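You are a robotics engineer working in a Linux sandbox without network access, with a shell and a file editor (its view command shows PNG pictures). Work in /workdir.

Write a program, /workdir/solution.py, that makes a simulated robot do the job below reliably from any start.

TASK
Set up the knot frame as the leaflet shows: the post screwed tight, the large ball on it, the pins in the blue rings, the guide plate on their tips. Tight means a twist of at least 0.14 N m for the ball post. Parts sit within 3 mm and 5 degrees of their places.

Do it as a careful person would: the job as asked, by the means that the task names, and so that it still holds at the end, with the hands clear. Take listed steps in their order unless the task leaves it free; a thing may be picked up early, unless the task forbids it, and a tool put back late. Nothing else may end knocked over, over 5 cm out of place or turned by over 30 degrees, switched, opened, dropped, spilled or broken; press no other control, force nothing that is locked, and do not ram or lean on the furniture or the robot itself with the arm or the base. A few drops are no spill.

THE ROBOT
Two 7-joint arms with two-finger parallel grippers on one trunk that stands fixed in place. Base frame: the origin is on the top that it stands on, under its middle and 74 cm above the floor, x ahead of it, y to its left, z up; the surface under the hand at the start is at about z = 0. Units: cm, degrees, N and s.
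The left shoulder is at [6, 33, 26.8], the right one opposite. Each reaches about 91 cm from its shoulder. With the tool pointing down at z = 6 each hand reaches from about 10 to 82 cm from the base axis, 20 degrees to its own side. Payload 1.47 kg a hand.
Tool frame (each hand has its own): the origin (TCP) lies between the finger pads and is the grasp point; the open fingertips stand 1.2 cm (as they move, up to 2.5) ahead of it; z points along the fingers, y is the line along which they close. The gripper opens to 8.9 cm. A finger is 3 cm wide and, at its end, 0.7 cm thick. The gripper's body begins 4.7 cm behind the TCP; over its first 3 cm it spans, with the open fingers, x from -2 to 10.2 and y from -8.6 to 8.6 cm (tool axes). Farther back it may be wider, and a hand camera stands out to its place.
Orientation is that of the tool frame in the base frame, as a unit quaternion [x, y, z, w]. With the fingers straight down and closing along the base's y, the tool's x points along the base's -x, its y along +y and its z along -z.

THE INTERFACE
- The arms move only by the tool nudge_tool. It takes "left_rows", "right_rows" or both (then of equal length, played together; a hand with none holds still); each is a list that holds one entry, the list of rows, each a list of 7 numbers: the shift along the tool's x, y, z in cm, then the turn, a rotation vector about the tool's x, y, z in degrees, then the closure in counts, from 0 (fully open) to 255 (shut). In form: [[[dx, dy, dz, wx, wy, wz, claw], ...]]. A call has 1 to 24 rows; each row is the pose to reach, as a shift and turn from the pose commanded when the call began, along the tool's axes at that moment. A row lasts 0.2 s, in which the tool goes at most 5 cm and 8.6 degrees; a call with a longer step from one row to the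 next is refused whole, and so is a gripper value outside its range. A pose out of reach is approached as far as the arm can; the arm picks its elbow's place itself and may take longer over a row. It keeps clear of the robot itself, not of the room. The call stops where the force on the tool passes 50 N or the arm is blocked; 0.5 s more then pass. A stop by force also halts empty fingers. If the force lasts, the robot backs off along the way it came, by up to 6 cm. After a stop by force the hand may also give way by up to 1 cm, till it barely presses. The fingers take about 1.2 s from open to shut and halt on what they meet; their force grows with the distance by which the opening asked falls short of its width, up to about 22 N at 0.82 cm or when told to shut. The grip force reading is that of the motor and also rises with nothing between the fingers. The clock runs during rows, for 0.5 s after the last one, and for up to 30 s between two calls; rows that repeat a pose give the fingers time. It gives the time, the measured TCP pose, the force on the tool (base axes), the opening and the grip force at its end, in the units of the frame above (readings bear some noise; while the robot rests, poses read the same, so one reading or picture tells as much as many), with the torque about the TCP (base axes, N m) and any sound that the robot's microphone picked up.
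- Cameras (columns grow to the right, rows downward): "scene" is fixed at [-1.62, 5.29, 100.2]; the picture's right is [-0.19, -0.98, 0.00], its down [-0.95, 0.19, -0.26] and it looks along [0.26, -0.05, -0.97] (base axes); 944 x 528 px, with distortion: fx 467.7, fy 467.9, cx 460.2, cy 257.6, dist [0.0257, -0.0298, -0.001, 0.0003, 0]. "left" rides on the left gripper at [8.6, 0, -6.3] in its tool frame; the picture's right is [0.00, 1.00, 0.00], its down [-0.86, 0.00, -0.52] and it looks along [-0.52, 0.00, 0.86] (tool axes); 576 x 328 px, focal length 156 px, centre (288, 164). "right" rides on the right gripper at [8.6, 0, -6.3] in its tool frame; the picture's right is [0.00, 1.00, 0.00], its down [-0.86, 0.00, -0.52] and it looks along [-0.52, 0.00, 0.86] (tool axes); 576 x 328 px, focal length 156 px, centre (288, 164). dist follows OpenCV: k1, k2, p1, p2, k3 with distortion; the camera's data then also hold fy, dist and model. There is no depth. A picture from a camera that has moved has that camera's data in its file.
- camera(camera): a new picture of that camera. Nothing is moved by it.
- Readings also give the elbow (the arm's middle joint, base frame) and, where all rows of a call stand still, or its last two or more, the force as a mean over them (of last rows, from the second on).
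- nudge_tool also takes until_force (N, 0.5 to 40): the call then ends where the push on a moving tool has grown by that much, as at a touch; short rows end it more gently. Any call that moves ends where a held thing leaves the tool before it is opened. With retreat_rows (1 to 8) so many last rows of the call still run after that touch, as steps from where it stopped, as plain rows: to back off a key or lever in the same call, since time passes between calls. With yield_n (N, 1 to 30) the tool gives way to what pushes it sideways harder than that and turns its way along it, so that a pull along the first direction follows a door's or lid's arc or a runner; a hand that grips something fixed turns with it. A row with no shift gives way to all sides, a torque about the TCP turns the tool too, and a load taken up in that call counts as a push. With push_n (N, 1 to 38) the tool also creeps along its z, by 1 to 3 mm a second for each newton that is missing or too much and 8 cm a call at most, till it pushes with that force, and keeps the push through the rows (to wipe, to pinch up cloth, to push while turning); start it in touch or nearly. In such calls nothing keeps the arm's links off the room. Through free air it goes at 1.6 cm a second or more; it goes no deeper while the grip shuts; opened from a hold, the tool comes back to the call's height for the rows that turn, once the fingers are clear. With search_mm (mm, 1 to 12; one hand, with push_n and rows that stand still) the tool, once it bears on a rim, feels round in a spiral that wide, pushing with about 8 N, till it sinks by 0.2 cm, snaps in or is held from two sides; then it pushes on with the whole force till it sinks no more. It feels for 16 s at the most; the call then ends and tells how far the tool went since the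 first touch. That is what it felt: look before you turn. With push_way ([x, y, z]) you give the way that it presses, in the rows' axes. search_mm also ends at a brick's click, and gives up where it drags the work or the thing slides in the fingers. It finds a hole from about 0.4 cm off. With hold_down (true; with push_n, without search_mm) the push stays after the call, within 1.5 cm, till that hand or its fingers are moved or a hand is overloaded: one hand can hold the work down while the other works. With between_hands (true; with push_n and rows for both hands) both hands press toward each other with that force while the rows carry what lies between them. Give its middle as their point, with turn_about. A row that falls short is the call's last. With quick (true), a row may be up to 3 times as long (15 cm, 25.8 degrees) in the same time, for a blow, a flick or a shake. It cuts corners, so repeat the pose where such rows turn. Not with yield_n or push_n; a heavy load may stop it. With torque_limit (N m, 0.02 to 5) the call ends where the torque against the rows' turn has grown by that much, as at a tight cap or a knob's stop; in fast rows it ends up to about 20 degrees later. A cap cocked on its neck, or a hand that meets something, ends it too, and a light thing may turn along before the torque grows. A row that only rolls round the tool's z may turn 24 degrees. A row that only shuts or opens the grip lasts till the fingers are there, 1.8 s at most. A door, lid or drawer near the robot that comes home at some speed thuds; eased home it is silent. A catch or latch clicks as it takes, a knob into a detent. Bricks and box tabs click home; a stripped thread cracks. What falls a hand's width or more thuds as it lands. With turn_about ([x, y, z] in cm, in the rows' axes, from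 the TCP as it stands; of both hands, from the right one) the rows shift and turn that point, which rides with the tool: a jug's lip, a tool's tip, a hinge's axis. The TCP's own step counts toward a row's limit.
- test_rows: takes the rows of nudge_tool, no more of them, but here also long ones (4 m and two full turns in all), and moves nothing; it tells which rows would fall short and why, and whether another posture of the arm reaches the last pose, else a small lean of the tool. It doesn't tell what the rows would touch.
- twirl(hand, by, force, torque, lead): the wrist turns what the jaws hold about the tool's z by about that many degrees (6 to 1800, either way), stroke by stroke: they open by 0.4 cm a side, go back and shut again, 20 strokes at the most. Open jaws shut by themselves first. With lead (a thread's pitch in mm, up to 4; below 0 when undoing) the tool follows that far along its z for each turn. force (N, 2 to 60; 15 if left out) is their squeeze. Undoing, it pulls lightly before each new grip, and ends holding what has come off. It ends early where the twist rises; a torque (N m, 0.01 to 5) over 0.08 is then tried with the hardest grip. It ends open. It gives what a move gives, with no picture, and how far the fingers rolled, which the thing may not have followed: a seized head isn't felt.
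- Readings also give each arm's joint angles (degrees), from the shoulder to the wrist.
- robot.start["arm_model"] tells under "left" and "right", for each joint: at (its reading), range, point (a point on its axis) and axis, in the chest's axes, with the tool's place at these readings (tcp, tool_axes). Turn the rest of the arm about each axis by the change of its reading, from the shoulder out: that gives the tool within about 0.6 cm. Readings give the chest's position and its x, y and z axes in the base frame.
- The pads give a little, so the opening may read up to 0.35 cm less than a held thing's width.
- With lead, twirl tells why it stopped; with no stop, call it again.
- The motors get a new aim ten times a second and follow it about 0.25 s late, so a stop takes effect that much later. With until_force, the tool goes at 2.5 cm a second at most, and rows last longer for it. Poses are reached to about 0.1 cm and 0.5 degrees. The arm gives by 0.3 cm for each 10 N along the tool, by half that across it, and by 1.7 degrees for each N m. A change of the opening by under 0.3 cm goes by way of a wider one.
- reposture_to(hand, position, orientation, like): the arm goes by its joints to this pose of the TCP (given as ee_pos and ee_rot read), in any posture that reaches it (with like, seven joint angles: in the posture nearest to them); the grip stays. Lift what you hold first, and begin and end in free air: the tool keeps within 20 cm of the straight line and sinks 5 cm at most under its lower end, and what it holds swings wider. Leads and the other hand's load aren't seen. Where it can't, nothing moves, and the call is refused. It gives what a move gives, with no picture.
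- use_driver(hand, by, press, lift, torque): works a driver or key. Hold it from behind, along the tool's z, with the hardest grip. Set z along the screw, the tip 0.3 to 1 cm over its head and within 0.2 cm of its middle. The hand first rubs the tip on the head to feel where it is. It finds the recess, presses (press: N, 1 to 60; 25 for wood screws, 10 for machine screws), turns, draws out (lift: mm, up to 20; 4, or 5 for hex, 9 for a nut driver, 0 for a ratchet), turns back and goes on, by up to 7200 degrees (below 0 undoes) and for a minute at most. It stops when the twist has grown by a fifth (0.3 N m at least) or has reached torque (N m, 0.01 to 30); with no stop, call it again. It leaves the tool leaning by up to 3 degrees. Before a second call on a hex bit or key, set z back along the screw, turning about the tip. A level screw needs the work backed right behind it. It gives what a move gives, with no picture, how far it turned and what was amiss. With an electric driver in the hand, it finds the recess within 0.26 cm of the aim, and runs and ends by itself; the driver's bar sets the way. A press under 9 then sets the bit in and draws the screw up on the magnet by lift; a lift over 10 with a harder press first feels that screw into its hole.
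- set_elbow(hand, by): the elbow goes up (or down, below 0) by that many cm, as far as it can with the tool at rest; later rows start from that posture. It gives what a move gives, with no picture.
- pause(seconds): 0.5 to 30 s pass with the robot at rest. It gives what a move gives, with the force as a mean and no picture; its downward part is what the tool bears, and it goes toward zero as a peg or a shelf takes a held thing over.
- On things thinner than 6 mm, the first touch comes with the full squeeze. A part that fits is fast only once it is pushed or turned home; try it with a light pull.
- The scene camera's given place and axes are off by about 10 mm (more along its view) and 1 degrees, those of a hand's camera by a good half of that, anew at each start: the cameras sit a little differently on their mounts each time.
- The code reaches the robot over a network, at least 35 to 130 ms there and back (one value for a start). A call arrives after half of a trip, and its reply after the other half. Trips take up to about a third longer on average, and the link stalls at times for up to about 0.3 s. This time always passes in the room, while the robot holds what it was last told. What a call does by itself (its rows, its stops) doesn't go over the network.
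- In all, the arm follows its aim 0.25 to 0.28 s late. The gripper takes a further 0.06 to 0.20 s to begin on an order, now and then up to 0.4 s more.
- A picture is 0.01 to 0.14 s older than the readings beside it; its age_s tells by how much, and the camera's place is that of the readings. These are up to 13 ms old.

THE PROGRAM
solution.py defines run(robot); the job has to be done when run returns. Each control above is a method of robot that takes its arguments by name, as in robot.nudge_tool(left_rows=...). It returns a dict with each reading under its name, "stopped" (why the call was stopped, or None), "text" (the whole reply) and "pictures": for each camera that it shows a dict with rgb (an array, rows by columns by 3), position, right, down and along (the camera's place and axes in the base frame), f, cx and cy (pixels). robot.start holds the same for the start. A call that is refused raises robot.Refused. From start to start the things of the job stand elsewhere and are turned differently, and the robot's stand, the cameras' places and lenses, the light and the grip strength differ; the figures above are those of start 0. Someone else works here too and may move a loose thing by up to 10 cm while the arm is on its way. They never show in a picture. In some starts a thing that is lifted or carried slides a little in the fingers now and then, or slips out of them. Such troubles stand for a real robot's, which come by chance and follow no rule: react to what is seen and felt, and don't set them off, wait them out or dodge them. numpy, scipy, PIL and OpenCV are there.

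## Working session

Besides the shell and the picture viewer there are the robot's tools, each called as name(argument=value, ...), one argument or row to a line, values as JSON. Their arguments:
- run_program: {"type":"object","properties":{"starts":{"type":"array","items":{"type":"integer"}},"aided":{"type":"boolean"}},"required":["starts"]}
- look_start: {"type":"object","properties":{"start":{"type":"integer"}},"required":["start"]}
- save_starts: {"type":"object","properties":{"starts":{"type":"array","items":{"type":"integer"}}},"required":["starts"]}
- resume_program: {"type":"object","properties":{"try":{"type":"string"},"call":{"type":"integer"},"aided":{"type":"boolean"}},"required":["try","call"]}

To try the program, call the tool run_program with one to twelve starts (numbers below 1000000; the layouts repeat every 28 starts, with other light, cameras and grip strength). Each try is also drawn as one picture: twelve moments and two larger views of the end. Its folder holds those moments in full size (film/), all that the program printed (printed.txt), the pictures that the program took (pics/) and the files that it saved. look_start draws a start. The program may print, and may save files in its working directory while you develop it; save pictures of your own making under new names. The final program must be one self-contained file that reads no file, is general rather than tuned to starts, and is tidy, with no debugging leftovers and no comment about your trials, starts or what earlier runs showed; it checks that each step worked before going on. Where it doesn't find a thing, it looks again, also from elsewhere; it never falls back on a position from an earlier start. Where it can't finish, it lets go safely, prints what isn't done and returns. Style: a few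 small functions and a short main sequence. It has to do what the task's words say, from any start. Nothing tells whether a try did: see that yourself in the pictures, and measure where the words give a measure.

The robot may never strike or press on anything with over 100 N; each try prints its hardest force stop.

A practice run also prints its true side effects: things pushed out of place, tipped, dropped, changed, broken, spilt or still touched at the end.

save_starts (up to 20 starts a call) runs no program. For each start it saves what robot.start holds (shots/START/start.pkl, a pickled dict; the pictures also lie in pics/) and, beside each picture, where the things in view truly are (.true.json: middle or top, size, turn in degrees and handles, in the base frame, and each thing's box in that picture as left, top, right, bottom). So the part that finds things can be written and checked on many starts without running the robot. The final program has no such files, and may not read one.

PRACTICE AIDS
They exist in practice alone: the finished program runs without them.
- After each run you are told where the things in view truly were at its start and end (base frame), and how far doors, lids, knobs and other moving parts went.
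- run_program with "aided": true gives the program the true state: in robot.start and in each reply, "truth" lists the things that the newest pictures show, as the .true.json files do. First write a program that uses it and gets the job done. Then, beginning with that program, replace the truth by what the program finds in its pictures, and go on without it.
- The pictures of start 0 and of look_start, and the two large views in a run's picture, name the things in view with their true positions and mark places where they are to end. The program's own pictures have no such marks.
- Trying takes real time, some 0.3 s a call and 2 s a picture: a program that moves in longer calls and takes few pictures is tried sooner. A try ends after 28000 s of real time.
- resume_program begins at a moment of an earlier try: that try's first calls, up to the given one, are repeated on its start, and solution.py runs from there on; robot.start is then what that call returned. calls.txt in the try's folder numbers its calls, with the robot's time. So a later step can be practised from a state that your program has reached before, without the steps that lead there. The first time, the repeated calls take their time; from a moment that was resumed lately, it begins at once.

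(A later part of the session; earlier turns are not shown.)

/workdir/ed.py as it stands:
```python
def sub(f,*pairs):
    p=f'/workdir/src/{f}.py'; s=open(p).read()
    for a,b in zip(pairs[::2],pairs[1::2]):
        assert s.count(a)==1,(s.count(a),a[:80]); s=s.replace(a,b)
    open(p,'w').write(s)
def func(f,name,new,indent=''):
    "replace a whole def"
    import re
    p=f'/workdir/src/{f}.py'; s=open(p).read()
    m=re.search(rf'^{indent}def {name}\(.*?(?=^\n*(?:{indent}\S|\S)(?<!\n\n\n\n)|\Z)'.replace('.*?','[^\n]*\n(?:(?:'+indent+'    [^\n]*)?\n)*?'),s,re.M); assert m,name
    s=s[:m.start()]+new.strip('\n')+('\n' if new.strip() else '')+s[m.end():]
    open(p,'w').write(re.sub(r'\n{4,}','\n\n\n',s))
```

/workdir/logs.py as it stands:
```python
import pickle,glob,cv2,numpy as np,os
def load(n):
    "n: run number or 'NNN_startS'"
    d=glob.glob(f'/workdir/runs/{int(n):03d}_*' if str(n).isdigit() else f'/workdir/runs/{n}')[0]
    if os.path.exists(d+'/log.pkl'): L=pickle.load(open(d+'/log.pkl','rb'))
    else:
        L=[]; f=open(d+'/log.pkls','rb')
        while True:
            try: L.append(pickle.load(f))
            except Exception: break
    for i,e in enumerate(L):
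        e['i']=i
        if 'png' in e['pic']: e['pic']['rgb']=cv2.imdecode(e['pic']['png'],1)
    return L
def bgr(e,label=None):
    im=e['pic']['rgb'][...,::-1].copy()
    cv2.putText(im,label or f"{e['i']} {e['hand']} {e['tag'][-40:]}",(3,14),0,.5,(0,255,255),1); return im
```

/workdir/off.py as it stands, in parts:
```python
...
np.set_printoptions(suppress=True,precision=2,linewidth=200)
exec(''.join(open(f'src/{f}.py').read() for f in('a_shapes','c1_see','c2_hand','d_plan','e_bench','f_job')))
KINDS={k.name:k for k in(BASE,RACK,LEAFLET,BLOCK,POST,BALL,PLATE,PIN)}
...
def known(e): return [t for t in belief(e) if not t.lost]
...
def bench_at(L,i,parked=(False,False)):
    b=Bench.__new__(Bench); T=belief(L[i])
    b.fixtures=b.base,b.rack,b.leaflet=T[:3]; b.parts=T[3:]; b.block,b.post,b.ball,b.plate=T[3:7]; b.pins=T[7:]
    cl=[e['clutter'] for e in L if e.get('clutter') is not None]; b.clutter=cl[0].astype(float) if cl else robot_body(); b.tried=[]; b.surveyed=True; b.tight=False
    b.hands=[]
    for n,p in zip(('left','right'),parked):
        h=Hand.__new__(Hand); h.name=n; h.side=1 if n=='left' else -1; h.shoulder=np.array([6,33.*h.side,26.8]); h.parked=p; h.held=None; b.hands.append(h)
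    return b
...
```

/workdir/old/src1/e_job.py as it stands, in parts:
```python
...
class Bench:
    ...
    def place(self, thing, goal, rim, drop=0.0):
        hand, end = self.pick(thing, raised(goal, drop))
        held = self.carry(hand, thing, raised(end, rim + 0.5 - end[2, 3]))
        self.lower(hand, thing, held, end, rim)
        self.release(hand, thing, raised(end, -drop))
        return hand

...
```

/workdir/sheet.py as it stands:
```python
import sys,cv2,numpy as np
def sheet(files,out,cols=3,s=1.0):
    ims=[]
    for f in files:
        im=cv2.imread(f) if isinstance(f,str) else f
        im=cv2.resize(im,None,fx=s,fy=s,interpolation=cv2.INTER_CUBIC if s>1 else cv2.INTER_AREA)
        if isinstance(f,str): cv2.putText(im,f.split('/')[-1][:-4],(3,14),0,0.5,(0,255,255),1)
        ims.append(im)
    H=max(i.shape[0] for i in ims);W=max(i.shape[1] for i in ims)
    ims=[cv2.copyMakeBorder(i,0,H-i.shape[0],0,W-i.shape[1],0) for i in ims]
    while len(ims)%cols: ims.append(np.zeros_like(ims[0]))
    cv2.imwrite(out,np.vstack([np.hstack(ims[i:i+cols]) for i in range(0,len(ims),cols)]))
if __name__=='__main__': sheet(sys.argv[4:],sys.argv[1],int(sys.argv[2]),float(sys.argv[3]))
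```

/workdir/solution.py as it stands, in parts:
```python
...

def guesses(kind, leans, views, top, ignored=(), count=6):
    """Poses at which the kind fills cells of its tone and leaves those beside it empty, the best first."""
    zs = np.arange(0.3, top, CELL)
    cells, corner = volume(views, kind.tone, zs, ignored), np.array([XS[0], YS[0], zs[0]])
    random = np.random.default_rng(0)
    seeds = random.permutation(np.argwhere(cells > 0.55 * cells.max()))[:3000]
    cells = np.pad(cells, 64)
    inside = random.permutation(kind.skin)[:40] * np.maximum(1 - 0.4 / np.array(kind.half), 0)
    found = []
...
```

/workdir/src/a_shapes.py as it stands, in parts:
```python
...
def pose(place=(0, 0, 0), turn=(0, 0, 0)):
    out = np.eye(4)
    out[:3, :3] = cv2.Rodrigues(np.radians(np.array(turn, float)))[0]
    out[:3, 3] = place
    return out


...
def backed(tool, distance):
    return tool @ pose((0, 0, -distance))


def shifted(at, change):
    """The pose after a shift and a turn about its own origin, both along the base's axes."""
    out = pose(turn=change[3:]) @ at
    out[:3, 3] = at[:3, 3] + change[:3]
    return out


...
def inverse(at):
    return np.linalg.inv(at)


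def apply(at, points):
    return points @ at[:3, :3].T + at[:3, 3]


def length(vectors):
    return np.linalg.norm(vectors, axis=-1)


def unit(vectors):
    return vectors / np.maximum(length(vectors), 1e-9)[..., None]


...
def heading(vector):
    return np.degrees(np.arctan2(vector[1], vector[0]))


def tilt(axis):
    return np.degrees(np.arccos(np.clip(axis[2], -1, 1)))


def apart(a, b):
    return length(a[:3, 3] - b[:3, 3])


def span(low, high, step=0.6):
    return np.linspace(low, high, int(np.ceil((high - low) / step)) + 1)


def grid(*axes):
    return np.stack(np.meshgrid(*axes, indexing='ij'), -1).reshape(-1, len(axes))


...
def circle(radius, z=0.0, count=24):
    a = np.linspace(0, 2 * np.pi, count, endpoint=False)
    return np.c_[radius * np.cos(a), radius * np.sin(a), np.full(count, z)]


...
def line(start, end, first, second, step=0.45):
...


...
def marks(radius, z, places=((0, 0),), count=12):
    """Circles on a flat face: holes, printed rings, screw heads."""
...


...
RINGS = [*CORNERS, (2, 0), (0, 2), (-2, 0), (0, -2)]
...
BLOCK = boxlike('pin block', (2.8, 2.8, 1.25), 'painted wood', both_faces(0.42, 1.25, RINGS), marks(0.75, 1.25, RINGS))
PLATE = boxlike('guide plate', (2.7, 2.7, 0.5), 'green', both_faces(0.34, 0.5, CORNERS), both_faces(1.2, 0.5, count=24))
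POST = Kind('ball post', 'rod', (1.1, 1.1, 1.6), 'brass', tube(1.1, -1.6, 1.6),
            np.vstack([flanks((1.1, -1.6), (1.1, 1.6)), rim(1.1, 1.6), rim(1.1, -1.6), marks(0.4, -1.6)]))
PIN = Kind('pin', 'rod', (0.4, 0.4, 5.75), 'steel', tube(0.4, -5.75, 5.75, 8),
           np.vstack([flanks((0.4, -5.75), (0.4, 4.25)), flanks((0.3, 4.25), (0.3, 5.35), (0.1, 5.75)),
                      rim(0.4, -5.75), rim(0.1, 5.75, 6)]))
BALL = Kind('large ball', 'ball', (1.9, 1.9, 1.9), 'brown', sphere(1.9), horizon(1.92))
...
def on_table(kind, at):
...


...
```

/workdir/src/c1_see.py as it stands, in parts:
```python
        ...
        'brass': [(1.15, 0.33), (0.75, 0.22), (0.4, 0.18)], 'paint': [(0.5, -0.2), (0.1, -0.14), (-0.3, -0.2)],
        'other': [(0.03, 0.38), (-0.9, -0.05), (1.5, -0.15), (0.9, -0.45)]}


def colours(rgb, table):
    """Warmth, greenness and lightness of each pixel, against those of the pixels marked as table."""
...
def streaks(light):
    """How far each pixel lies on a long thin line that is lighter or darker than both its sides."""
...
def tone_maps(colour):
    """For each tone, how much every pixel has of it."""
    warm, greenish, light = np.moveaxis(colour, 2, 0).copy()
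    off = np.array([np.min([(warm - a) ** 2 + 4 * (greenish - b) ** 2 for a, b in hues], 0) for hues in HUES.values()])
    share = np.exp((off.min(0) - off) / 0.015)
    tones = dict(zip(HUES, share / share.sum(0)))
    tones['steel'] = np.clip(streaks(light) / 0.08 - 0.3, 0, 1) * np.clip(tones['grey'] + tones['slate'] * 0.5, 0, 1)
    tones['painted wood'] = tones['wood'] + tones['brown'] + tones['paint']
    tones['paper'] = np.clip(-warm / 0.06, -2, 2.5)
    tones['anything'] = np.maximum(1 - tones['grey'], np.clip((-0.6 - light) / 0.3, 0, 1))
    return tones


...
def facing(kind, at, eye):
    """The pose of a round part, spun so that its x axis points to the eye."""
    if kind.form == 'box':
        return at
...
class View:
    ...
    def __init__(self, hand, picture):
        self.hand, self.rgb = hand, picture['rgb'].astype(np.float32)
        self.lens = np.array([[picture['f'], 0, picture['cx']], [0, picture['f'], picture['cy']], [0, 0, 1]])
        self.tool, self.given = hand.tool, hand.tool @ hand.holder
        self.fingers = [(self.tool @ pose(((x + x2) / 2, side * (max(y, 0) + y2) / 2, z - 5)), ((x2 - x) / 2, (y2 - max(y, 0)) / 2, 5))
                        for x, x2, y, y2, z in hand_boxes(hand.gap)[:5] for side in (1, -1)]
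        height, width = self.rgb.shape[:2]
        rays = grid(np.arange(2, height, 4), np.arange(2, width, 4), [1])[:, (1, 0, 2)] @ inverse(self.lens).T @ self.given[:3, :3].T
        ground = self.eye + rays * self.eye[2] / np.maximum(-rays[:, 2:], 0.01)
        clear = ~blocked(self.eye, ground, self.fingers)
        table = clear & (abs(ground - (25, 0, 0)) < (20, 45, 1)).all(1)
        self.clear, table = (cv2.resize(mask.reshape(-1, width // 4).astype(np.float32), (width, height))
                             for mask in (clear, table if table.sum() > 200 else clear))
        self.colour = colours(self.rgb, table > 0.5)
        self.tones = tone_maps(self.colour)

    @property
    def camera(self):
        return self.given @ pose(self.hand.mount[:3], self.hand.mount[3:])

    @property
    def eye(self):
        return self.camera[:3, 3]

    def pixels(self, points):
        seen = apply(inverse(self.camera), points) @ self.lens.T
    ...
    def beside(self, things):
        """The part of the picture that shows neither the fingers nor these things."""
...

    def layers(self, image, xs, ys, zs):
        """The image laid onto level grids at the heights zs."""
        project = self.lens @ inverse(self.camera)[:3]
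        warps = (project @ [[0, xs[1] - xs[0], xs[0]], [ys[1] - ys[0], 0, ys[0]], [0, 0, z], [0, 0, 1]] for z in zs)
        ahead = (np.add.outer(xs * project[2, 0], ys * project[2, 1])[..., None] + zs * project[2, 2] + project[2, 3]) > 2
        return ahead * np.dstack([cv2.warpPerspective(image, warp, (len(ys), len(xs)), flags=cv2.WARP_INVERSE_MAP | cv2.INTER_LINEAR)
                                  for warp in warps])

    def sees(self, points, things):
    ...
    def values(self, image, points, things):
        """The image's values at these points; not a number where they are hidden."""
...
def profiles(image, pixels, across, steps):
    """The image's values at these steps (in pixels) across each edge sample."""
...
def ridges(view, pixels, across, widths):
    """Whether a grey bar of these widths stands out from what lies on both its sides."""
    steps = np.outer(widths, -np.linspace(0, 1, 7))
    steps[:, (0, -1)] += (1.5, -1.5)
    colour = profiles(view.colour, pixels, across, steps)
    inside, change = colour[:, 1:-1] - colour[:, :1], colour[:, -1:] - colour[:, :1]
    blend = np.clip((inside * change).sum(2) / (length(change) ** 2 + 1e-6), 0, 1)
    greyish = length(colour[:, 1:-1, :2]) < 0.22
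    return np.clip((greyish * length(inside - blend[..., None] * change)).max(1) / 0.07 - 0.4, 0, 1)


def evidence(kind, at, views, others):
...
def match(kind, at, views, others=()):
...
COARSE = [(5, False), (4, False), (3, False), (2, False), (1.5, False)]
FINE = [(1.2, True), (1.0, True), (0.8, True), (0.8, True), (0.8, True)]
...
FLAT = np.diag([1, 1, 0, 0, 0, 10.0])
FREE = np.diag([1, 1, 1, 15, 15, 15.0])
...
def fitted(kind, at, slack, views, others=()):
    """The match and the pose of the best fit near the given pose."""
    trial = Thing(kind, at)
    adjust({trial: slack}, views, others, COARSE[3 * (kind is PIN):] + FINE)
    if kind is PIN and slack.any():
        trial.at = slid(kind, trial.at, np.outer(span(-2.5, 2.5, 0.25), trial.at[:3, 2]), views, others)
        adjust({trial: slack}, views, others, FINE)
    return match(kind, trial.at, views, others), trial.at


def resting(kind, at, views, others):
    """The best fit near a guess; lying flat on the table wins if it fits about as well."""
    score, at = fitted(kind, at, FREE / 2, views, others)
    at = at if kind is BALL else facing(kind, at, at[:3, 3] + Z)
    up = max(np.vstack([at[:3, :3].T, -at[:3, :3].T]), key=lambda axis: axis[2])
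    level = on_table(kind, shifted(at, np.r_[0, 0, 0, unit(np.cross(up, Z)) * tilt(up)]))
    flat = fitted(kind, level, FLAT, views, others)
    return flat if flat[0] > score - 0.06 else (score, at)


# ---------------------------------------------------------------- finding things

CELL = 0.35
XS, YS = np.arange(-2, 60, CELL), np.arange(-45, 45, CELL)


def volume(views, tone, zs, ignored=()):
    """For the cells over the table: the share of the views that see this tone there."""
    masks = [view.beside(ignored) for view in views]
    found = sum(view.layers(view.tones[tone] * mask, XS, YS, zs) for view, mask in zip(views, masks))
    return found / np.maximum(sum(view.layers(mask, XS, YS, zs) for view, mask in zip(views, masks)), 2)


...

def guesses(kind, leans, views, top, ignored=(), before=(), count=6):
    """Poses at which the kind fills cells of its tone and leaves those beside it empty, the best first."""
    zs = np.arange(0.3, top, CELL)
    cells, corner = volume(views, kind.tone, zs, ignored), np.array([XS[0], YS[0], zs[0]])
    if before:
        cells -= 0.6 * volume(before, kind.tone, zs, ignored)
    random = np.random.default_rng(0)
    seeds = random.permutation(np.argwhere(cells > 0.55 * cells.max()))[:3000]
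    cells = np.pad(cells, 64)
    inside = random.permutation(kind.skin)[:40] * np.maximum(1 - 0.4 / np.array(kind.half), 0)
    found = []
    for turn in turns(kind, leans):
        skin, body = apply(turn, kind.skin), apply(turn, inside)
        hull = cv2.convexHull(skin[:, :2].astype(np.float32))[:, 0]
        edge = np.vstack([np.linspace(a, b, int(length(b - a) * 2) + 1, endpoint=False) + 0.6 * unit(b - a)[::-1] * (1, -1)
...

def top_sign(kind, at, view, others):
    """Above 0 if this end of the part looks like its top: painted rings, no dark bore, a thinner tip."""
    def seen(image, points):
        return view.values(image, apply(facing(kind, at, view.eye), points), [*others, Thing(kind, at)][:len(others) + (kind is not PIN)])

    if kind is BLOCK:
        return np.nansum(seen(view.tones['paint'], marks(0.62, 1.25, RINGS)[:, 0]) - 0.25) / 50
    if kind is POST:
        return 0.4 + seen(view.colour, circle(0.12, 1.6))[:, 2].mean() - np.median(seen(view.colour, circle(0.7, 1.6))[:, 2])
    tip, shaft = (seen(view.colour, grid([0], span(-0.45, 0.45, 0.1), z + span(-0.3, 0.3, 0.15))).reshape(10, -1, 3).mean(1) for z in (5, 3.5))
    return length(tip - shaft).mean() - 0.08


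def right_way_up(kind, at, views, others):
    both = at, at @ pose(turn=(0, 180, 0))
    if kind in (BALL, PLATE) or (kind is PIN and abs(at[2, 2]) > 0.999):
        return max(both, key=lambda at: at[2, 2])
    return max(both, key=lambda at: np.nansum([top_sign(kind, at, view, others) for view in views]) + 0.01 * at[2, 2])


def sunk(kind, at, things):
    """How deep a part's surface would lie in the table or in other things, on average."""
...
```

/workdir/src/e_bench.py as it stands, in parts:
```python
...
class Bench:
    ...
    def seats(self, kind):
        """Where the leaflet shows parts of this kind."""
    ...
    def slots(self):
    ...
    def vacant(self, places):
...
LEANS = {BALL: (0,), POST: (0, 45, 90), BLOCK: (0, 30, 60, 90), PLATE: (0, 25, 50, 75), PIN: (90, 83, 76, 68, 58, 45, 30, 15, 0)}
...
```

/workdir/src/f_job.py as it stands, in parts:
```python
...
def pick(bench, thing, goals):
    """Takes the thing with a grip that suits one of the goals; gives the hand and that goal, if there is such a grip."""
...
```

View /workdir/v/a.png

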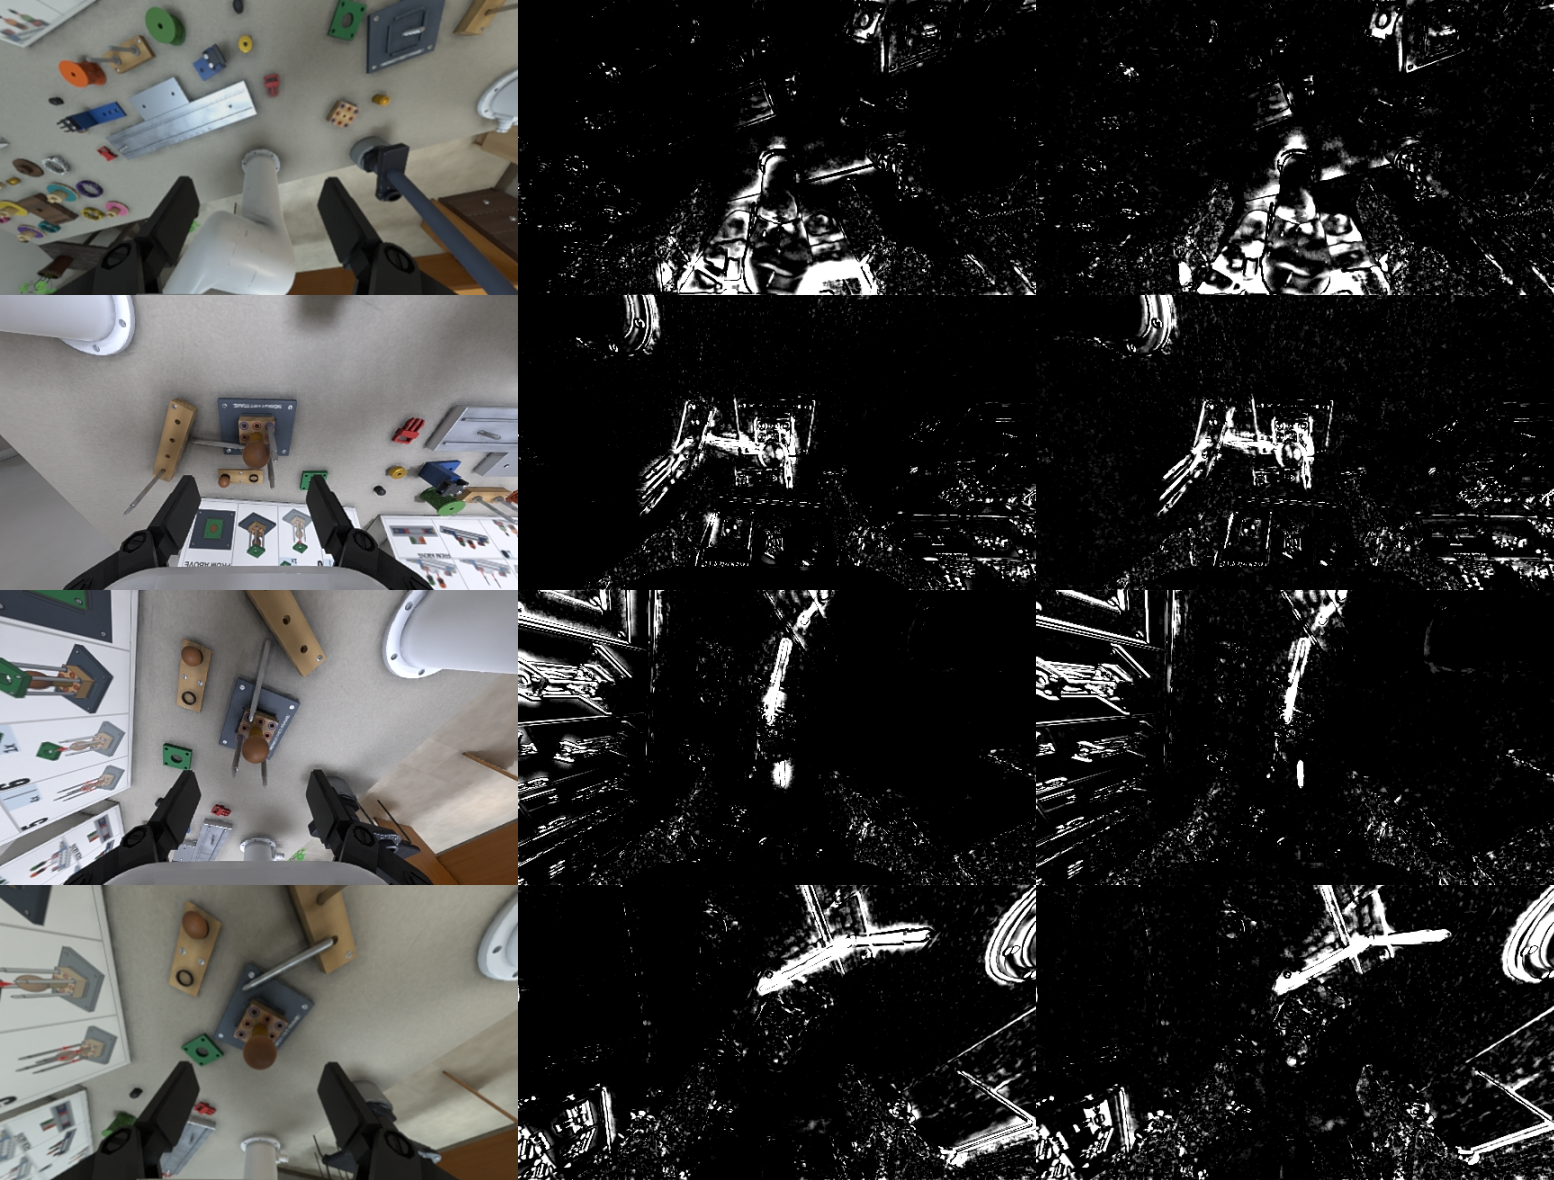

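```bash
cd /workdir
python3 - <<'EOF'
from ed import *
func('c1_see','streaks','')
sub('a_shapes',"(0.4, 0.4, 5.75), 'steel',","(0.4, 0.4, 5.75), 'change',")
sub('c1_see','''    tones['steel'] = np.clip(streaks(light) / 0.08 - 0.3, 0, 1) * np.clip(tones['grey'] + tones['slate'] * 0.5, 0, 1)
''','',
'def guesses(kind, leans, views, top, ignored=(), before=(), count=6):','def guesses(kind, leans, views, top, ignored=(), count=6):',
'''    if before:
        cells -= 0.6 * volume(before, kind.tone, zs, ignored)
''','',
'''        self.tones = tone_maps(self.colour)
''','''        self.tones = tone_maps(self.colour)

    def compare(self, old):
        """Adds the tone of what has changed since an old view from the same place. Steel has no other."""
        table = grid((10, 40), (-15, 15), [0.8])
        warp = np.linalg.solve(*(view.lens @ inverse(view.camera)[:3] @ [[1, 0, 0], [0, 1, 0], [0, 0, 0.8], [0, 0, 1]] for view in (old, self)))
        before = cv2.warpPerspective(old.colour, warp, self.rgb.shape[1::-1], borderMode=cv2.BORDER_REPLICATE)
        before += cv2.medianBlur(np.clip((self.colour - before) * 100 + 128, 0, 255).astype(np.uint8), 31) / np.float32(100) - 1.28
        beyond = np.maximum(self.colour - cv2.dilate(before, None), cv2.erode(before, None) - self.colour)
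        self.tones['change'] = np.clip(length(beyond.clip(0)) / 0.06 - 0.2, 0, 1)
''',
'''        table = grid((10, 40), (-15, 15), [0.8])
        warp = np.linalg.solve(*(view.lens @ inverse(view.camera)[:3] @ [[1, 0, 0], [0, 1, 0], [0, 0, 0.8], [0, 0, 1]] for view in (old, self)))
''','''        warp = self.onto(0.8) @ inverse(old.onto(0.8))
''',
'''    def layers(self, image, xs, ys, zs):
        """The image laid onto level grids at the heights zs."""
        project = self.lens @ inverse(self.camera)[:3]
        warps = (project @ [[0, xs[1] - xs[0], xs[0]], [ys[1] - ys[0], 0, ys[0]], [0, 0, z], [0, 0, 1]] for z in zs)
        ahead = (np.add.outer(xs * project[2, 0], ys * project[2, 1])[..., None] + zs * project[2, 2] + project[2, 3]) > 2
        return ahead * np.dstack([cv2.warpPerspective(image, warp, (len(ys), len(xs)), flags=cv2.WARP_INVERSE_MAP | cv2.INTER_LINEAR)
                                  for warp in warps])
''','''    def onto(self, z):
        """The map from the level grid of cells at this height into the picture."""
        return self.lens @ inverse(self.camera)[:3] @ [[0, CELL, XS[0]], [CELL, 0, YS[0]], [0, 0, z], [0, 0, 1]]

    def layer(self, image, z):
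        """The image laid onto that grid."""
        warp = self.onto(z)
        ahead = np.add.outer(warp[2, 1] * np.arange(len(XS)), warp[2, 0] * np.arange(len(YS))) + warp[2, 2] > 2
        return ahead * cv2.warpPerspective(image, warp, ahead.shape[::-1], flags=cv2.WARP_INVERSE_MAP | cv2.INTER_LINEAR)
''',
'''    masks = [view.beside(ignored) for view in views]
    found = sum(view.layers(view.tones[tone] * mask, XS, YS, zs) for view, mask in zip(views, masks))
    return found / np.maximum(sum(view.layers(mask, XS, YS, zs) for view, mask in zip(views, masks)), 2)
''','''    found = seen = 0
    for view in views:
        mask = view.beside(ignored)
        found = found + np.dstack([view.layer(view.tones[tone] * mask, z) for z in zs])
        seen = seen + np.dstack([view.layer(mask, z) for z in zs])
    return found / np.maximum(seen, 2)
''',
'''CELL = 0.35
XS, YS = np.arange(-2, 60, CELL), np.arange(-45, 45, CELL)


''','',
'''         'other': [(0.03, 0.38), (-0.9, -0.05), (1.5, -0.15), (0.9, -0.45)]}
'''[1:],'''         'other': [(0.03, 0.38), (-0.9, -0.05), (1.5, -0.15), (0.9, -0.45)]}
CELL = 0.35
XS, YS = np.arange(-2, 60, CELL), np.arange(-45, 45, CELL)
'''[1:],
'''    greyish = length(colour[:, 1:-1, :2]) < 0.22
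    return np.clip((greyish * length(inside - blend[..., None] * change)).max(1) / 0.07 - 0.4, 0, 1)
''','''    greyish = length(colour[:, 1:-1, :2]) < 0.22
    new = profiles(view.tones['change'], pixels, across, steps[:, 1:-1]).max(1) if 'change' in view.tones else 1
    return new * np.clip((greyish * length(inside - blend[..., None] * change)).max(1) / 0.07 - 0.4, 0, 1)
''',
'COARSE[3 * (kind is PIN):] + FINE)','(COARSE if kind is not PIN else [(2, True), (1.5, True)]) + FINE)')
EOF
cat > t13.py <<'EOF'
from off import *
CASES=(('017_start4',78,72),('017_start6',90,84),('017_start6',122,104),('017_start11',100,94))
def tru(e): 
    c=[t for t in e['truth'] if t['name']=='frame pin' and 10<t['tilt']<170]; return c[0] if c else None
for run,i0,j0 in CASES:
    L=load(run); V=[view(L,i) for i in range(i0,i0+3)]; O=[view(L,j) for j in range(j0,j0+3)]
    print([round(float(min(apart(v.tool,o.tool) for o in O)),1) for v in V])
    for v in V: v.compare(min(O,key=lambda o:length(o.eye-v.eye)))
    b=bench_at(L,i0); thing=[p for p in b.pins if p.lost][0]; kn=b.known(thing); t=[tru(v.e) for v in V if tru(v.e)][0]; print(run,i0,t['centre'],t['tilt'])
    ign=[o for o in kn if o not in(b.base,b.block,b.rack)]+known(L[j0])[4:]; t0=time.time()
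    F=[resting(PIN,at,V,kn) for at in guesses(PIN,LEANS[PIN],V,14,ign)]
    for s,at in sorted(F,key=lambda f:-f[0]): print(f'   {s:.2f} sunk {sunk(PIN,at,kn):.2f} err',at[:3,3]-t['centre'],f'tilt {tilt(at[:3,2]):.0f} head {heading(at[:3,2]):.0f}')
    print('   ',round(time.time()-t0,1),'vacant',[round(float(match(PIN,a,V,kn)),2) for a in b.vacant(b.seats(PIN)+b.slots())])
EOF
python3 t13.py
```

```text
[1.6, 1.5, 1.5]
017_start4 78 [21.6, 9.1, 1.0] 97
   0.91 sunk 0.11 err [ 2.17 -2.33 -0.6 ] tilt 90 head 129
   0.90 sunk 0.10 err [ 2.1  -2.25 -0.6 ] tilt 90 head 129
   0.81 sunk 0.15 err [ 3.05 -3.68 -0.6 ] tilt 90 head -54
   0.81 sunk 0.08 err [ 1.5 -1.5 -0.6] tilt 90 head -53
   0.76 sunk 0.18 err [ 3.61 -4.68 -0.6 ] tilt 90 head -57
   0.66 sunk 0.06 err [-0.52 -0.65 -0.6 ] tilt 90 head -59
    1.7 vacant [0.06, 0.06, 0.01, 0.06, 0.07]
[0.1, 0.1, 0.2]
017_start6 90 [9.9, -9.1, 0.4] 90
   0.93 sunk 0.00 err [-0.12 -0.2   0.  ] tilt 90 head 6
   0.92 sunk 0.00 err [ 0.11 -0.21  0.  ] tilt 90 head 5
   0.91 sunk 0.00 err [ 0.24 -0.22  0.  ] tilt 90 head 5
   0.90 sunk 0.00 err [ 0.18 -0.22  0.  ] tilt 90 head 5
   0.86 sunk 0.00 err [-0.04 -0.24  0.  ] tilt 90 head -176
   0.86 sunk 0.00 err [-0.09 -0.25  0.  ] tilt 90 head -176
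    1.5 vacant [0.06, 0.09, 0.11, 0.07, 0.03]
[0.4, 0.1, 0.1]
017_start6 122 [25.5, -18.1, 2.4] 69
   0.84 sunk 0.03 err [ 0.26  0.41 -0.24] tilt 63 head 102
   0.84 sunk 0.00 err [ 0.12 -0.01 -0.05] tilt 68 head 98
   0.83 sunk 0.05 err [ 0.33  0.14 -0.39] tilt 64 head 102
   0.76 sunk 0.00 err [-0.47  4.45  2.07] tilt 49 head 96
   0.31 sunk 0.11 err [-3.75  8.13  5.6 ] tilt 0 head 155
   0.17 sunk 0.15 err [-2.09  8.83  3.6 ] tilt 0 head -151
    1.6 vacant [0.11, 0.25, 0.01, 0.08, 0.01]
[0.1, 0.2, 0.2]
017_start11 100 [29.8, -14.0, 2.1] 97
   0.76 sunk 0.05 err [0.06 0.79 0.01] tilt 77 head -120
   0.76 sunk 0.00 err [-0.33  0.05  0.01] tilt 83 head -118
   0.69 sunk 0.04 err [-0.25  0.02 -0.86] tilt 76 head 59
   0.59 sunk 0.00 err [-0.98 -2.81  3.46] tilt 13 head 12
   0.47 sunk 0.39 err [-2.41 -4.21  0.31] tilt 39 head 126
   0.43 sunk 0.01 err [0.88 0.73 2.68] tilt 30 head 32
    1.9 vacant [0.04, 0.07, 0.03, 0.03, 0.06]
```

```bash
cd /workdir && python3 - <<'EOF'
from ed import *
func('c1_see','resting','''
def resting(kind, at, views, others):
    """The best fit near a guess that does not lie inside other things; flat on the table wins if it is about as good."""
    score, at = fitted(kind, at, FREE / 2, views, others)
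    at = at if kind is BALL else facing(kind, at, at[:3, 3] + Z)
    up = max(np.vstack([at[:3, :3].T, -at[:3, :3].T]), key=lambda axis: axis[2])
    level = on_table(kind, shifted(at, np.r_[0, 0, 0, unit(np.cross(up, Z)) * tilt(up)]))
    fits = (score - 0.06, at), fitted(kind, level, FLAT, views, others)
    return max(((score - 3 * sunk(kind, at, others), at) for score, at in fits), key=lambda fit: fit[0])
''')
func('c1_see','top_sign','''
def topness(kind, at, view, others):
    """Above 0 if this end of the part looks like its top: painted rings, no dark bore, a thinner tip."""
    def seen(image, points):
        return view.values(image, apply(facing(kind, at, view.eye), points), others)

    square = unit(view.eye - apply(at, kind.half * Z)) @ at[:3, 2]
    if kind is BLOCK:
        return max(square - 0.2, 0) * np.nansum(seen(view.tones['paint'], marks(0.62, 1.25, RINGS)[:, 0]) - 0.08) / 50
    if kind is POST:
        bore, face = (seen(view.colour, circle(radius, 1.6))[:, 2].mean() for radius in (0.25, 0.6))
        return max(square - 0.2, 0) * (0.2 + bore - face)
    tip, shaft = (seen(view.colour, grid([0], span(-0.35, 0.35, 0.1), z + span(-0.3, 0.3, 0.15))).reshape(8, -1, 3).mean(1) for z in (5.1, 3.6))
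    return (1 - square ** 2) * (length(tip - shaft).mean() - 0.08)
''')
func('c1_see','right_way_up','''
def right_way_up(kind, at, views, others, doubt):
    """The pose, turned end for end if the pictures speak for that by more than doubt."""
    over = at @ pose(turn=(0, 180, 0))
    if kind in (BALL, PLATE):
        return at if at[2, 2] > 0 else over
    signs = [np.nansum([topness(kind, end, view, others) for view in views]) + 0.01 * end[2, 2] for end in (at, over)]
    return over if signs[1] > signs[0] + doubt else at
''')
EOF
cat > t18.py <<'EOF'
from off import *
def show(run,idx,name,pick=None):
    L=load(run); idx=list(idx); b=bench_at(L,min(idx[-1]+1,len(L)-1)); t=getattr(b,name) if pick is None else pick(b); kn=b.known(t)
    V=[view(L,i) for i in idx]; s,at=fitted(t.kind,t.at,FREE/3 if t.kind is not PIN or t.at[2,2]<.99 else FREE*0,V,kn)
    print(run,idx,name,f'{s:.2f} tilt {tilt(at[:3,2]):.0f} head {heading(at[:3,2]):.0f}',*[np.array([topness(t.kind,a,v,kn) for v in V]) for a in(at,at@pose(turn=(0,180,0)))])
ly=lambda b:max(b.pins,key=lambda p:tilt(p.at[:3,2]))
for a in [('017_start4',range(0,6),'block'),('017_start11',range(18,24),'block'),('017_start4',range(15,18),'block'),('017_start4',range(18,21),'block'),('017_start4',range(31,34),'block'),('017_start6',range(18,21),'block'),('017_start1',range(26,29),'block'),
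  ('017_start4',range(0,6),'post'),('017_start4',range(40,43),'post'),('017_start4',range(43,46),'post'),('017_start6',range(47,50),'post'),('017_start6',range(50,53),'post'),('017_start1',range(38,41),'post'),('017_start4',range(51,54),'post'),('017_start4',range(57,60),'post'),
  ('017_start4',range(84,87),'pin',ly),('017_start6',range(96,99),'pin',ly),('017_start11',range(106,109),'pin',ly),('017_start6',range(104,107),'pin',lambda b:b.pins[0]),('017_start6',range(104,107),'pin',lambda b:b.pins[3]),('017_start6',range(116,119),'pin',lambda b:b.pins[1]),('017_start4',range(78,81),'pin',lambda b:b.pins[1])]: show(*a)
for run,idx,name in (('017_start4',(46,47,48),'post'),('017_start6',(53,54,55),'post'),('017_start6',(99,100,101),'pin'),('017_start1',(29,30,31),'post'),('017_start6',(87,88,89),'pin')):
    L=load(run)
    for i in idx:
        b=bench_at(L,i); t=b.post if name=='post' else min(b.pins,key=lambda p:apart(p.at,L[i]['tool'])); v=view(L,i); s,at=fitted(t.kind,t.at,FLAT*(t.kind is POST or t.at[2,2]<.9),[v],b.known(t))
        print(run,i,name,f'{s:.2f}',np.array([topness(t.kind,a,v,b.known(t)) for a in(at,at@pose(turn=(0,180,0)))]))
EOF
python3 t18.py 2>&1
```

```text
Traceback (most recent call last):
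  File "/workdir/t18.py", line 9, in <module>
    ('017_start4',range(84,87),'pin',ly),('017_start6',range(96,99),'pin',ly),('017_start11',range(106,109),'pin',ly),('017_start6',range(104,107),'pin',lambda b:b.pins[0]),('017_start6',range(104,107),'pin',lambda b:b.pins[3]),('017_start6',range(116,119),'pin',lambda b:b.pins[1]),('017_start4',range(78,81),'pin',lambda b:b.pins[1])]: show(*a)
                                                                                                                                                                                                                                                                                                                                                  ~~~~^^^^
  File "/workdir/t18.py", line 4, in show
    V=[view(L,i) for i in idx]; s,at=fitted(t.kind,t.at,FREE/3 if t.kind is not PIN or t.at[2,2]<.99 else FREE*0,V,kn)
                                     ~~~~~~^^^^^^^^^^^^^^^^^^^^^^^^^^^^^^^^^^^^^^^^^^^^^^^^^^^^^^^^^^^^^^^^^^^^^^^^^^^
  File "<string>", line 505, in fitted
  File "<string>", line 477, in adjust
  File "<string>", line 445, in edge_offsets
  File "<string>", line 393, in outline
TypeError: 'NoneType' object is not subscriptable
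```

```bash
cd /workdir && sed -i 's/b=bench_at(L,min(idx\[-1\]+1,len(L)-1))/b=bench_at(L,min(max(idx[-1]+1,12),len(L)-1))/' t18.py && python3 t18.py 2>&1
```

```text
017_start4 [0, 1, 2, 3, 4, 5] block 0.74 tilt 2 head 126 [0.3  0.47 0.27 0.   0.04 0.  ] [ 0.  0.  0.  0. -0.  0.]
017_start11 [18, 19, 20, 21, 22, 23] block 0.81 tilt 0 head 136 [0.   0.11 0.25 0.19 0.05 0.68] [ 0.  0.  0. -0. -0. -0.]
017_start4 [15, 16, 17] block 0.84 tilt 110 head -104 [-0.  0. -0.] [-0.    0.11 -0.  ]
017_start4 [18, 19, 20] block 0.91 tilt 109 head -103 [-0.  0. -0.] [-0.    0.37 -0.  ]
017_start4 [31, 32, 33] block 0.97 tilt 1 head 5 [-0.08 -0.08 -0.08] [-0. -0. -0.]
017_start6 [18, 19, 20] block 0.91 tilt 180 head 175 [ 0. -0. -0.] [0.48 0.54 0.49]
017_start1 [26, 27, 28] block 0.91 tilt 0 head -18 [0.56 0.54 0.51] [ 0. -0.  0.]
017_start4 [0, 1, 2, 3, 4, 5] post 0.89 tilt 0 head -49 [0.13 0.04 0.28 0.31 0.07 0.03] [0. 0. 0. 0. 0. 0.]
017_start4 [40, 41, 42] post 0.84 tilt 89 head -95 [-0.   -0.01  0.  ] [0. 0. 0.]
017_start4 [43, 44, 45] post 0.91 tilt 90 head -94 [0.   0.01 0.01] [-0.15  0.    0.  ]
017_start6 [47, 48, 49] post 0.74 tilt 88 head -99 [0. 0. 0.] [0. 0. 0.]
017_start6 [50, 51, 52] post 0.86 tilt 89 head -100 [0. 0. 0.] [ 0.   -0.04  0.  ]
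017_start1 [38, 39, 40] post 0.67 tilt 178 head 33 [0. 0. 0.] [-0.38 -0.73 -0.47]
017_start4 [51, 52, 53] post 0.93 tilt 1 head -140 [-0.05  0.16  0.25] [0. 0. 0.]
017_start4 [57, 58, 59] post 0.92 tilt 0 head -161 [ 0.25  0.13 -0.05] [0. 0. 0.]
017_start4 [84, 85, 86] pin 0.96 tilt 100 head 129 [ 0.17 -0.01  0.07] [-0.01 -0.   -0.02]
017_start6 [96, 97, 98] pin 0.92 tilt 90 head -176 [0.01 0.04  nan] [ 0.03 -0.04 -0.04]
017_start11 [106, 107, 108] pin 0.94 tilt 94 head 58 [0.07 0.05 0.27] [0.05 0.17 0.07]
017_start6 [104, 105, 106] pin 0.84 tilt 0 head 0 [ 0.03   nan -0.  ] [nan nan nan]
017_start6 [104, 105, 106] pin 0.97 tilt 0 head 0 [ nan  nan 0.06] [nan nan nan]
017_start6 [116, 117, 118] pin 0.82 tilt 0 head 0 [0.01  nan 0.01] [nan nan nan]
017_start4 [78, 79, 80] pin 0.70 tilt 0 head 0 [ nan  nan 0.02] [nan nan nan]
017_start4 46 post 0.90 [0.01 0.  ]
017_start4 47 post 0.93 [-0.01  0.  ]
017_start4 48 post 0.93 [-0.04  0.  ]
017_start6 53 post 0.91 [-0.01  0.  ]
017_start6 54 post 0.93 [-0.01  0.  ]
017_start6 55 post 0.93 [-0.05  0.  ]
017_start6 99 pin 0.91 [ 0.02 -0.03]
017_start6 100 pin 0.92 [ 0.05 -0.01]
017_start6 101 pin 0.92 [ 0.03 -0.01]
017_start1 29 post 0.77 [0.28 0.  ]
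017_start1 30 post 0.92 [0.3 0. ]
017_start1 31 post 0.93 [0.12 0.  ]
017_start6 87 pin 0.47 [0.02  nan]
017_start6 88 pin 0.91 [0.04  nan]
017_start6 89 pin 0.93 [0.1 nan]
```

```bash
cd /workdir && cat > t19.py <<'EOF'
from off import *
def strip(v,at,lab):
    P=apply(facing(PIN,at,v.eye),grid([0],span(-1,1,.025),span(-7,7,.025))); px=v.pixels(P).reshape(81,-1,2).astype(np.float32)
    im=cv2.remap(v.rgb[...,::-1].astype(np.uint8),px,None,cv2.INTER_CUBIC)
    for z in(-5.75,4.25,5.75): cv2.line(im,(int((z+7)*40),0),(int((z+7)*40),10),(0,255,0))
    cv2.putText(im,lab,(200,14),0,.5,(0,255,255),1); return im
ly=lambda b:max(b.pins,key=lambda p:tilt(p.at[:3,2])); ims=[]
for run,idx in (('017_start4',range(84,87)),('017_start6',range(96,99)),('017_start11',range(106,109)),('017_start6',[99]),('017_start6',[100]),('017_start6',[101]),('017_start6',[102]),('017_start6',[103])):
    L=load(run); idx=list(idx); b=bench_at(L,idx[-1]+(len(idx)>1)); t=ly(b) if idx[0]!=103 else min(b.pins,key=lambda p:apart(p.at,L[103]['tool'])); V=[view(L,i) for i in idx]
    s,at=fitted(PIN,t.at,FREE/3 if len(V)>1 else FLAT,V,b.known(t)); ims+=[strip(v,at,f"{run} {v.e['i']}") for v in V]
ims.append(bgr(L[103])[:,:561][150:231])
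sheet(ims,'v/a.png',3,1)
EOF
python3 t19.py
```

```text
(no output)
```

View /workdir/v/a.png

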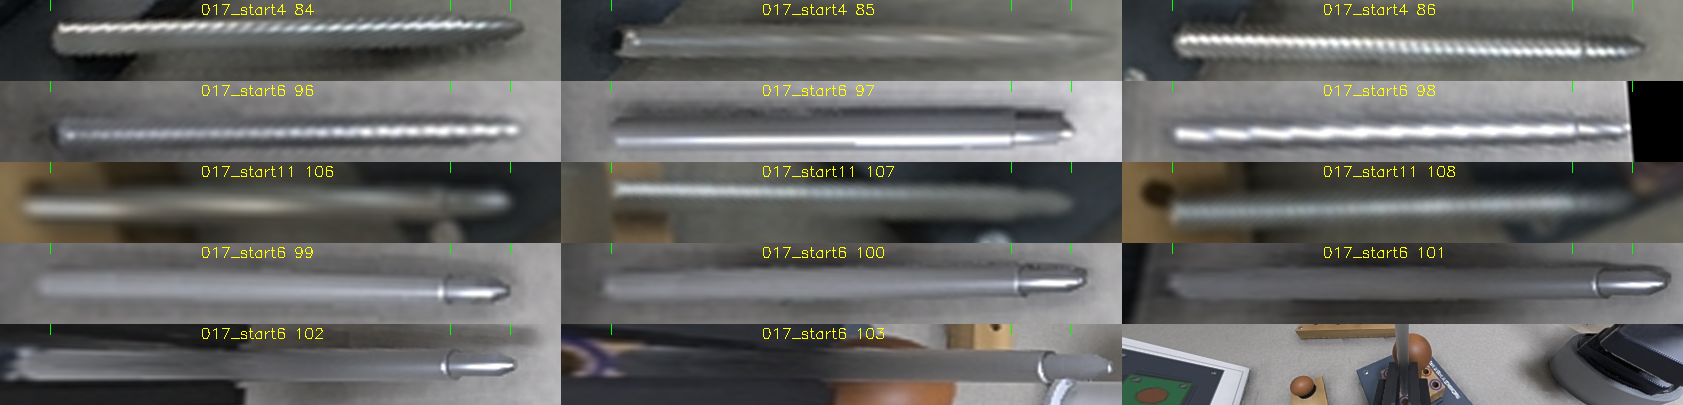

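```bash
cd /workdir && cat > t19.py <<'EOF'
from off import *
def stat(v,at,kn):
    P=apply(facing(PIN,at,v.eye),grid([0],span(-.3,.3,.1),span(3.3,5.1,.1))); l=v.values(v.colour,P,kn)[:,2].reshape(7,-1); m=l.mean(0)
    d=length(v.pixels(apply(at,4.75*Z))-v.pixels(apply(at,3.75*Z)))
    return np.array([abs(m[2:]-m[:-2]).max(),abs(2*m[3:-3]-m[:-6]-m[6:]).max(),d])
ly=lambda b:max(b.pins,key=lambda p:tilt(p.at[:3,2])); ims=[]
for run,idx in (('017_start4',range(84,87)),('017_start6',range(96,99)),('017_start11',range(106,109)),('017_start6',[99]),('017_start6',[100]),('017_start6',[101]),('017_start6',[102])):
    L=load(run); idx=list(idx); b=bench_at(L,idx[-1]+(len(idx)>1)); t=ly(b); V=[view(L,i) for i in idx]
    s,at=fitted(PIN,t.at,FREE/3 if len(V)>1 else FLAT,V,b.known(t))
    for v in V: print(run,v.e['i'],stat(v,at,b.known(t)),stat(v,at@pose(turn=(0,180,0)),b.known(t)),'shaft',stat(v,backed(at,2.5),b.known(t)))
for run,idx in (('017_start6',[87,88,89,104,105,106,116,117,118]),('017_start11',[97,98,99]),('017_start4',[75,76,77])):
    L=load(run)
    for i in idx:
        b=bench_at(L,i); t=min(b.known(*b.fixtures,*b.parts[:4]),key=lambda p:apart(p.at,L[i]['tool'])); v=view(L,i); print(run,i,stat(v,t.at,b.known(t)),'shaft',stat(v,backed(t.at,2),b.known(t)))
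EOF
python3 t19.py
```

```text
017_start4 84 [0.07 0.12 9.69] [0.05 0.05 9.87] shaft [0.05 0.04 9.74]
017_start4 85 [0.01 0.02 4.4 ] [0.08 0.1  8.89] shaft [0.02 0.03 5.29]
017_start4 86 [0.08 0.09 8.43] [0.02 0.02 7.79] shaft [0.02 0.02 8.23]
017_start6 96 [0.05 0.06 4.76] [0.04 0.06 6.72] shaft [0.03 0.05 5.23]
017_start6 97 [0.06 0.07 9.21] [0.03 0.03 9.37] shaft [0.02 0.02 9.26]
017_start6 98 [ 0.06  0.1  11.13] [0.04 0.08 7.42] shaft [0.05 0.1  9.79]
017_start11 106 [0.07 0.12 6.49] [0.04 0.04 4.7 ] shaft [0.02 0.03 5.87]
017_start11 107 [0.07 0.08 7.11] [0.05 0.03 9.7 ] shaft [0.03 0.03 7.76]
017_start11 108 [0.13 0.12 6.49] [0.04 0.08 8.85] shaft [0.04 0.05 7.07]
017_start6 99 [0.13 0.18 9.57] [0.01 0.02 5.1 ] shaft [0.01 0.01 7.79]
017_start6 100 [ 0.12  0.21 12.15] [0.01 0.02 5.38] shaft [0.01 0.01 9.23]
017_start6 101 [ 0.23  0.36 15.3 ] [0.01 0.02 5.14] shaft [ 0.02  0.02 10.39]
017_start6 102 [ 0.17  0.28 17.32] [0.03 0.01 5.46] shaft [ 0.03  0.01 11.45]
017_start6 87 [0.03 0.05 3.61] shaft [0.01 0.01 3.06]
017_start6 88 [0.07 0.16 6.26] shaft [0.01 0.01 5.03]
017_start6 89 [ 0.16  0.25 11.47] shaft [ nan  nan 8.59]
017_start6 104 [ nan  nan 6.46] shaft [ nan  nan 5.36]
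017_start6 105 [nan nan 6.5] shaft [ nan  nan 5.38]
017_start6 106 [0.1  0.26 5.45] shaft [0.04 0.07 4.4 ]
017_start6 116 [0.09 0.1  5.23] shaft [ nan  nan 4.36]
017_start6 117 [0.14 0.19 5.35] shaft [ nan  nan 4.45]
017_start6 118 [0.04 0.05 5.28] shaft [0.02 0.03 4.4 ]
017_start11 97 [0.09 0.15 3.67] shaft [0.06 0.06 3.07]
017_start11 98 [0.04 0.05 6.63] shaft [0.01 0.01 5.24]
017_start11 99 [ 0.07  0.11 13.03] shaft [ nan  nan 9.42]
017_start4 75 [0.12 0.21 3.7 ] shaft [0.01 0.01 3.12]
017_start4 76 [0.18 0.42 6.46] shaft [0.01 0.01 5.17]
017_start4 77 [ 0.12  0.2  12.09] shaft [ nan  nan 8.96]
```

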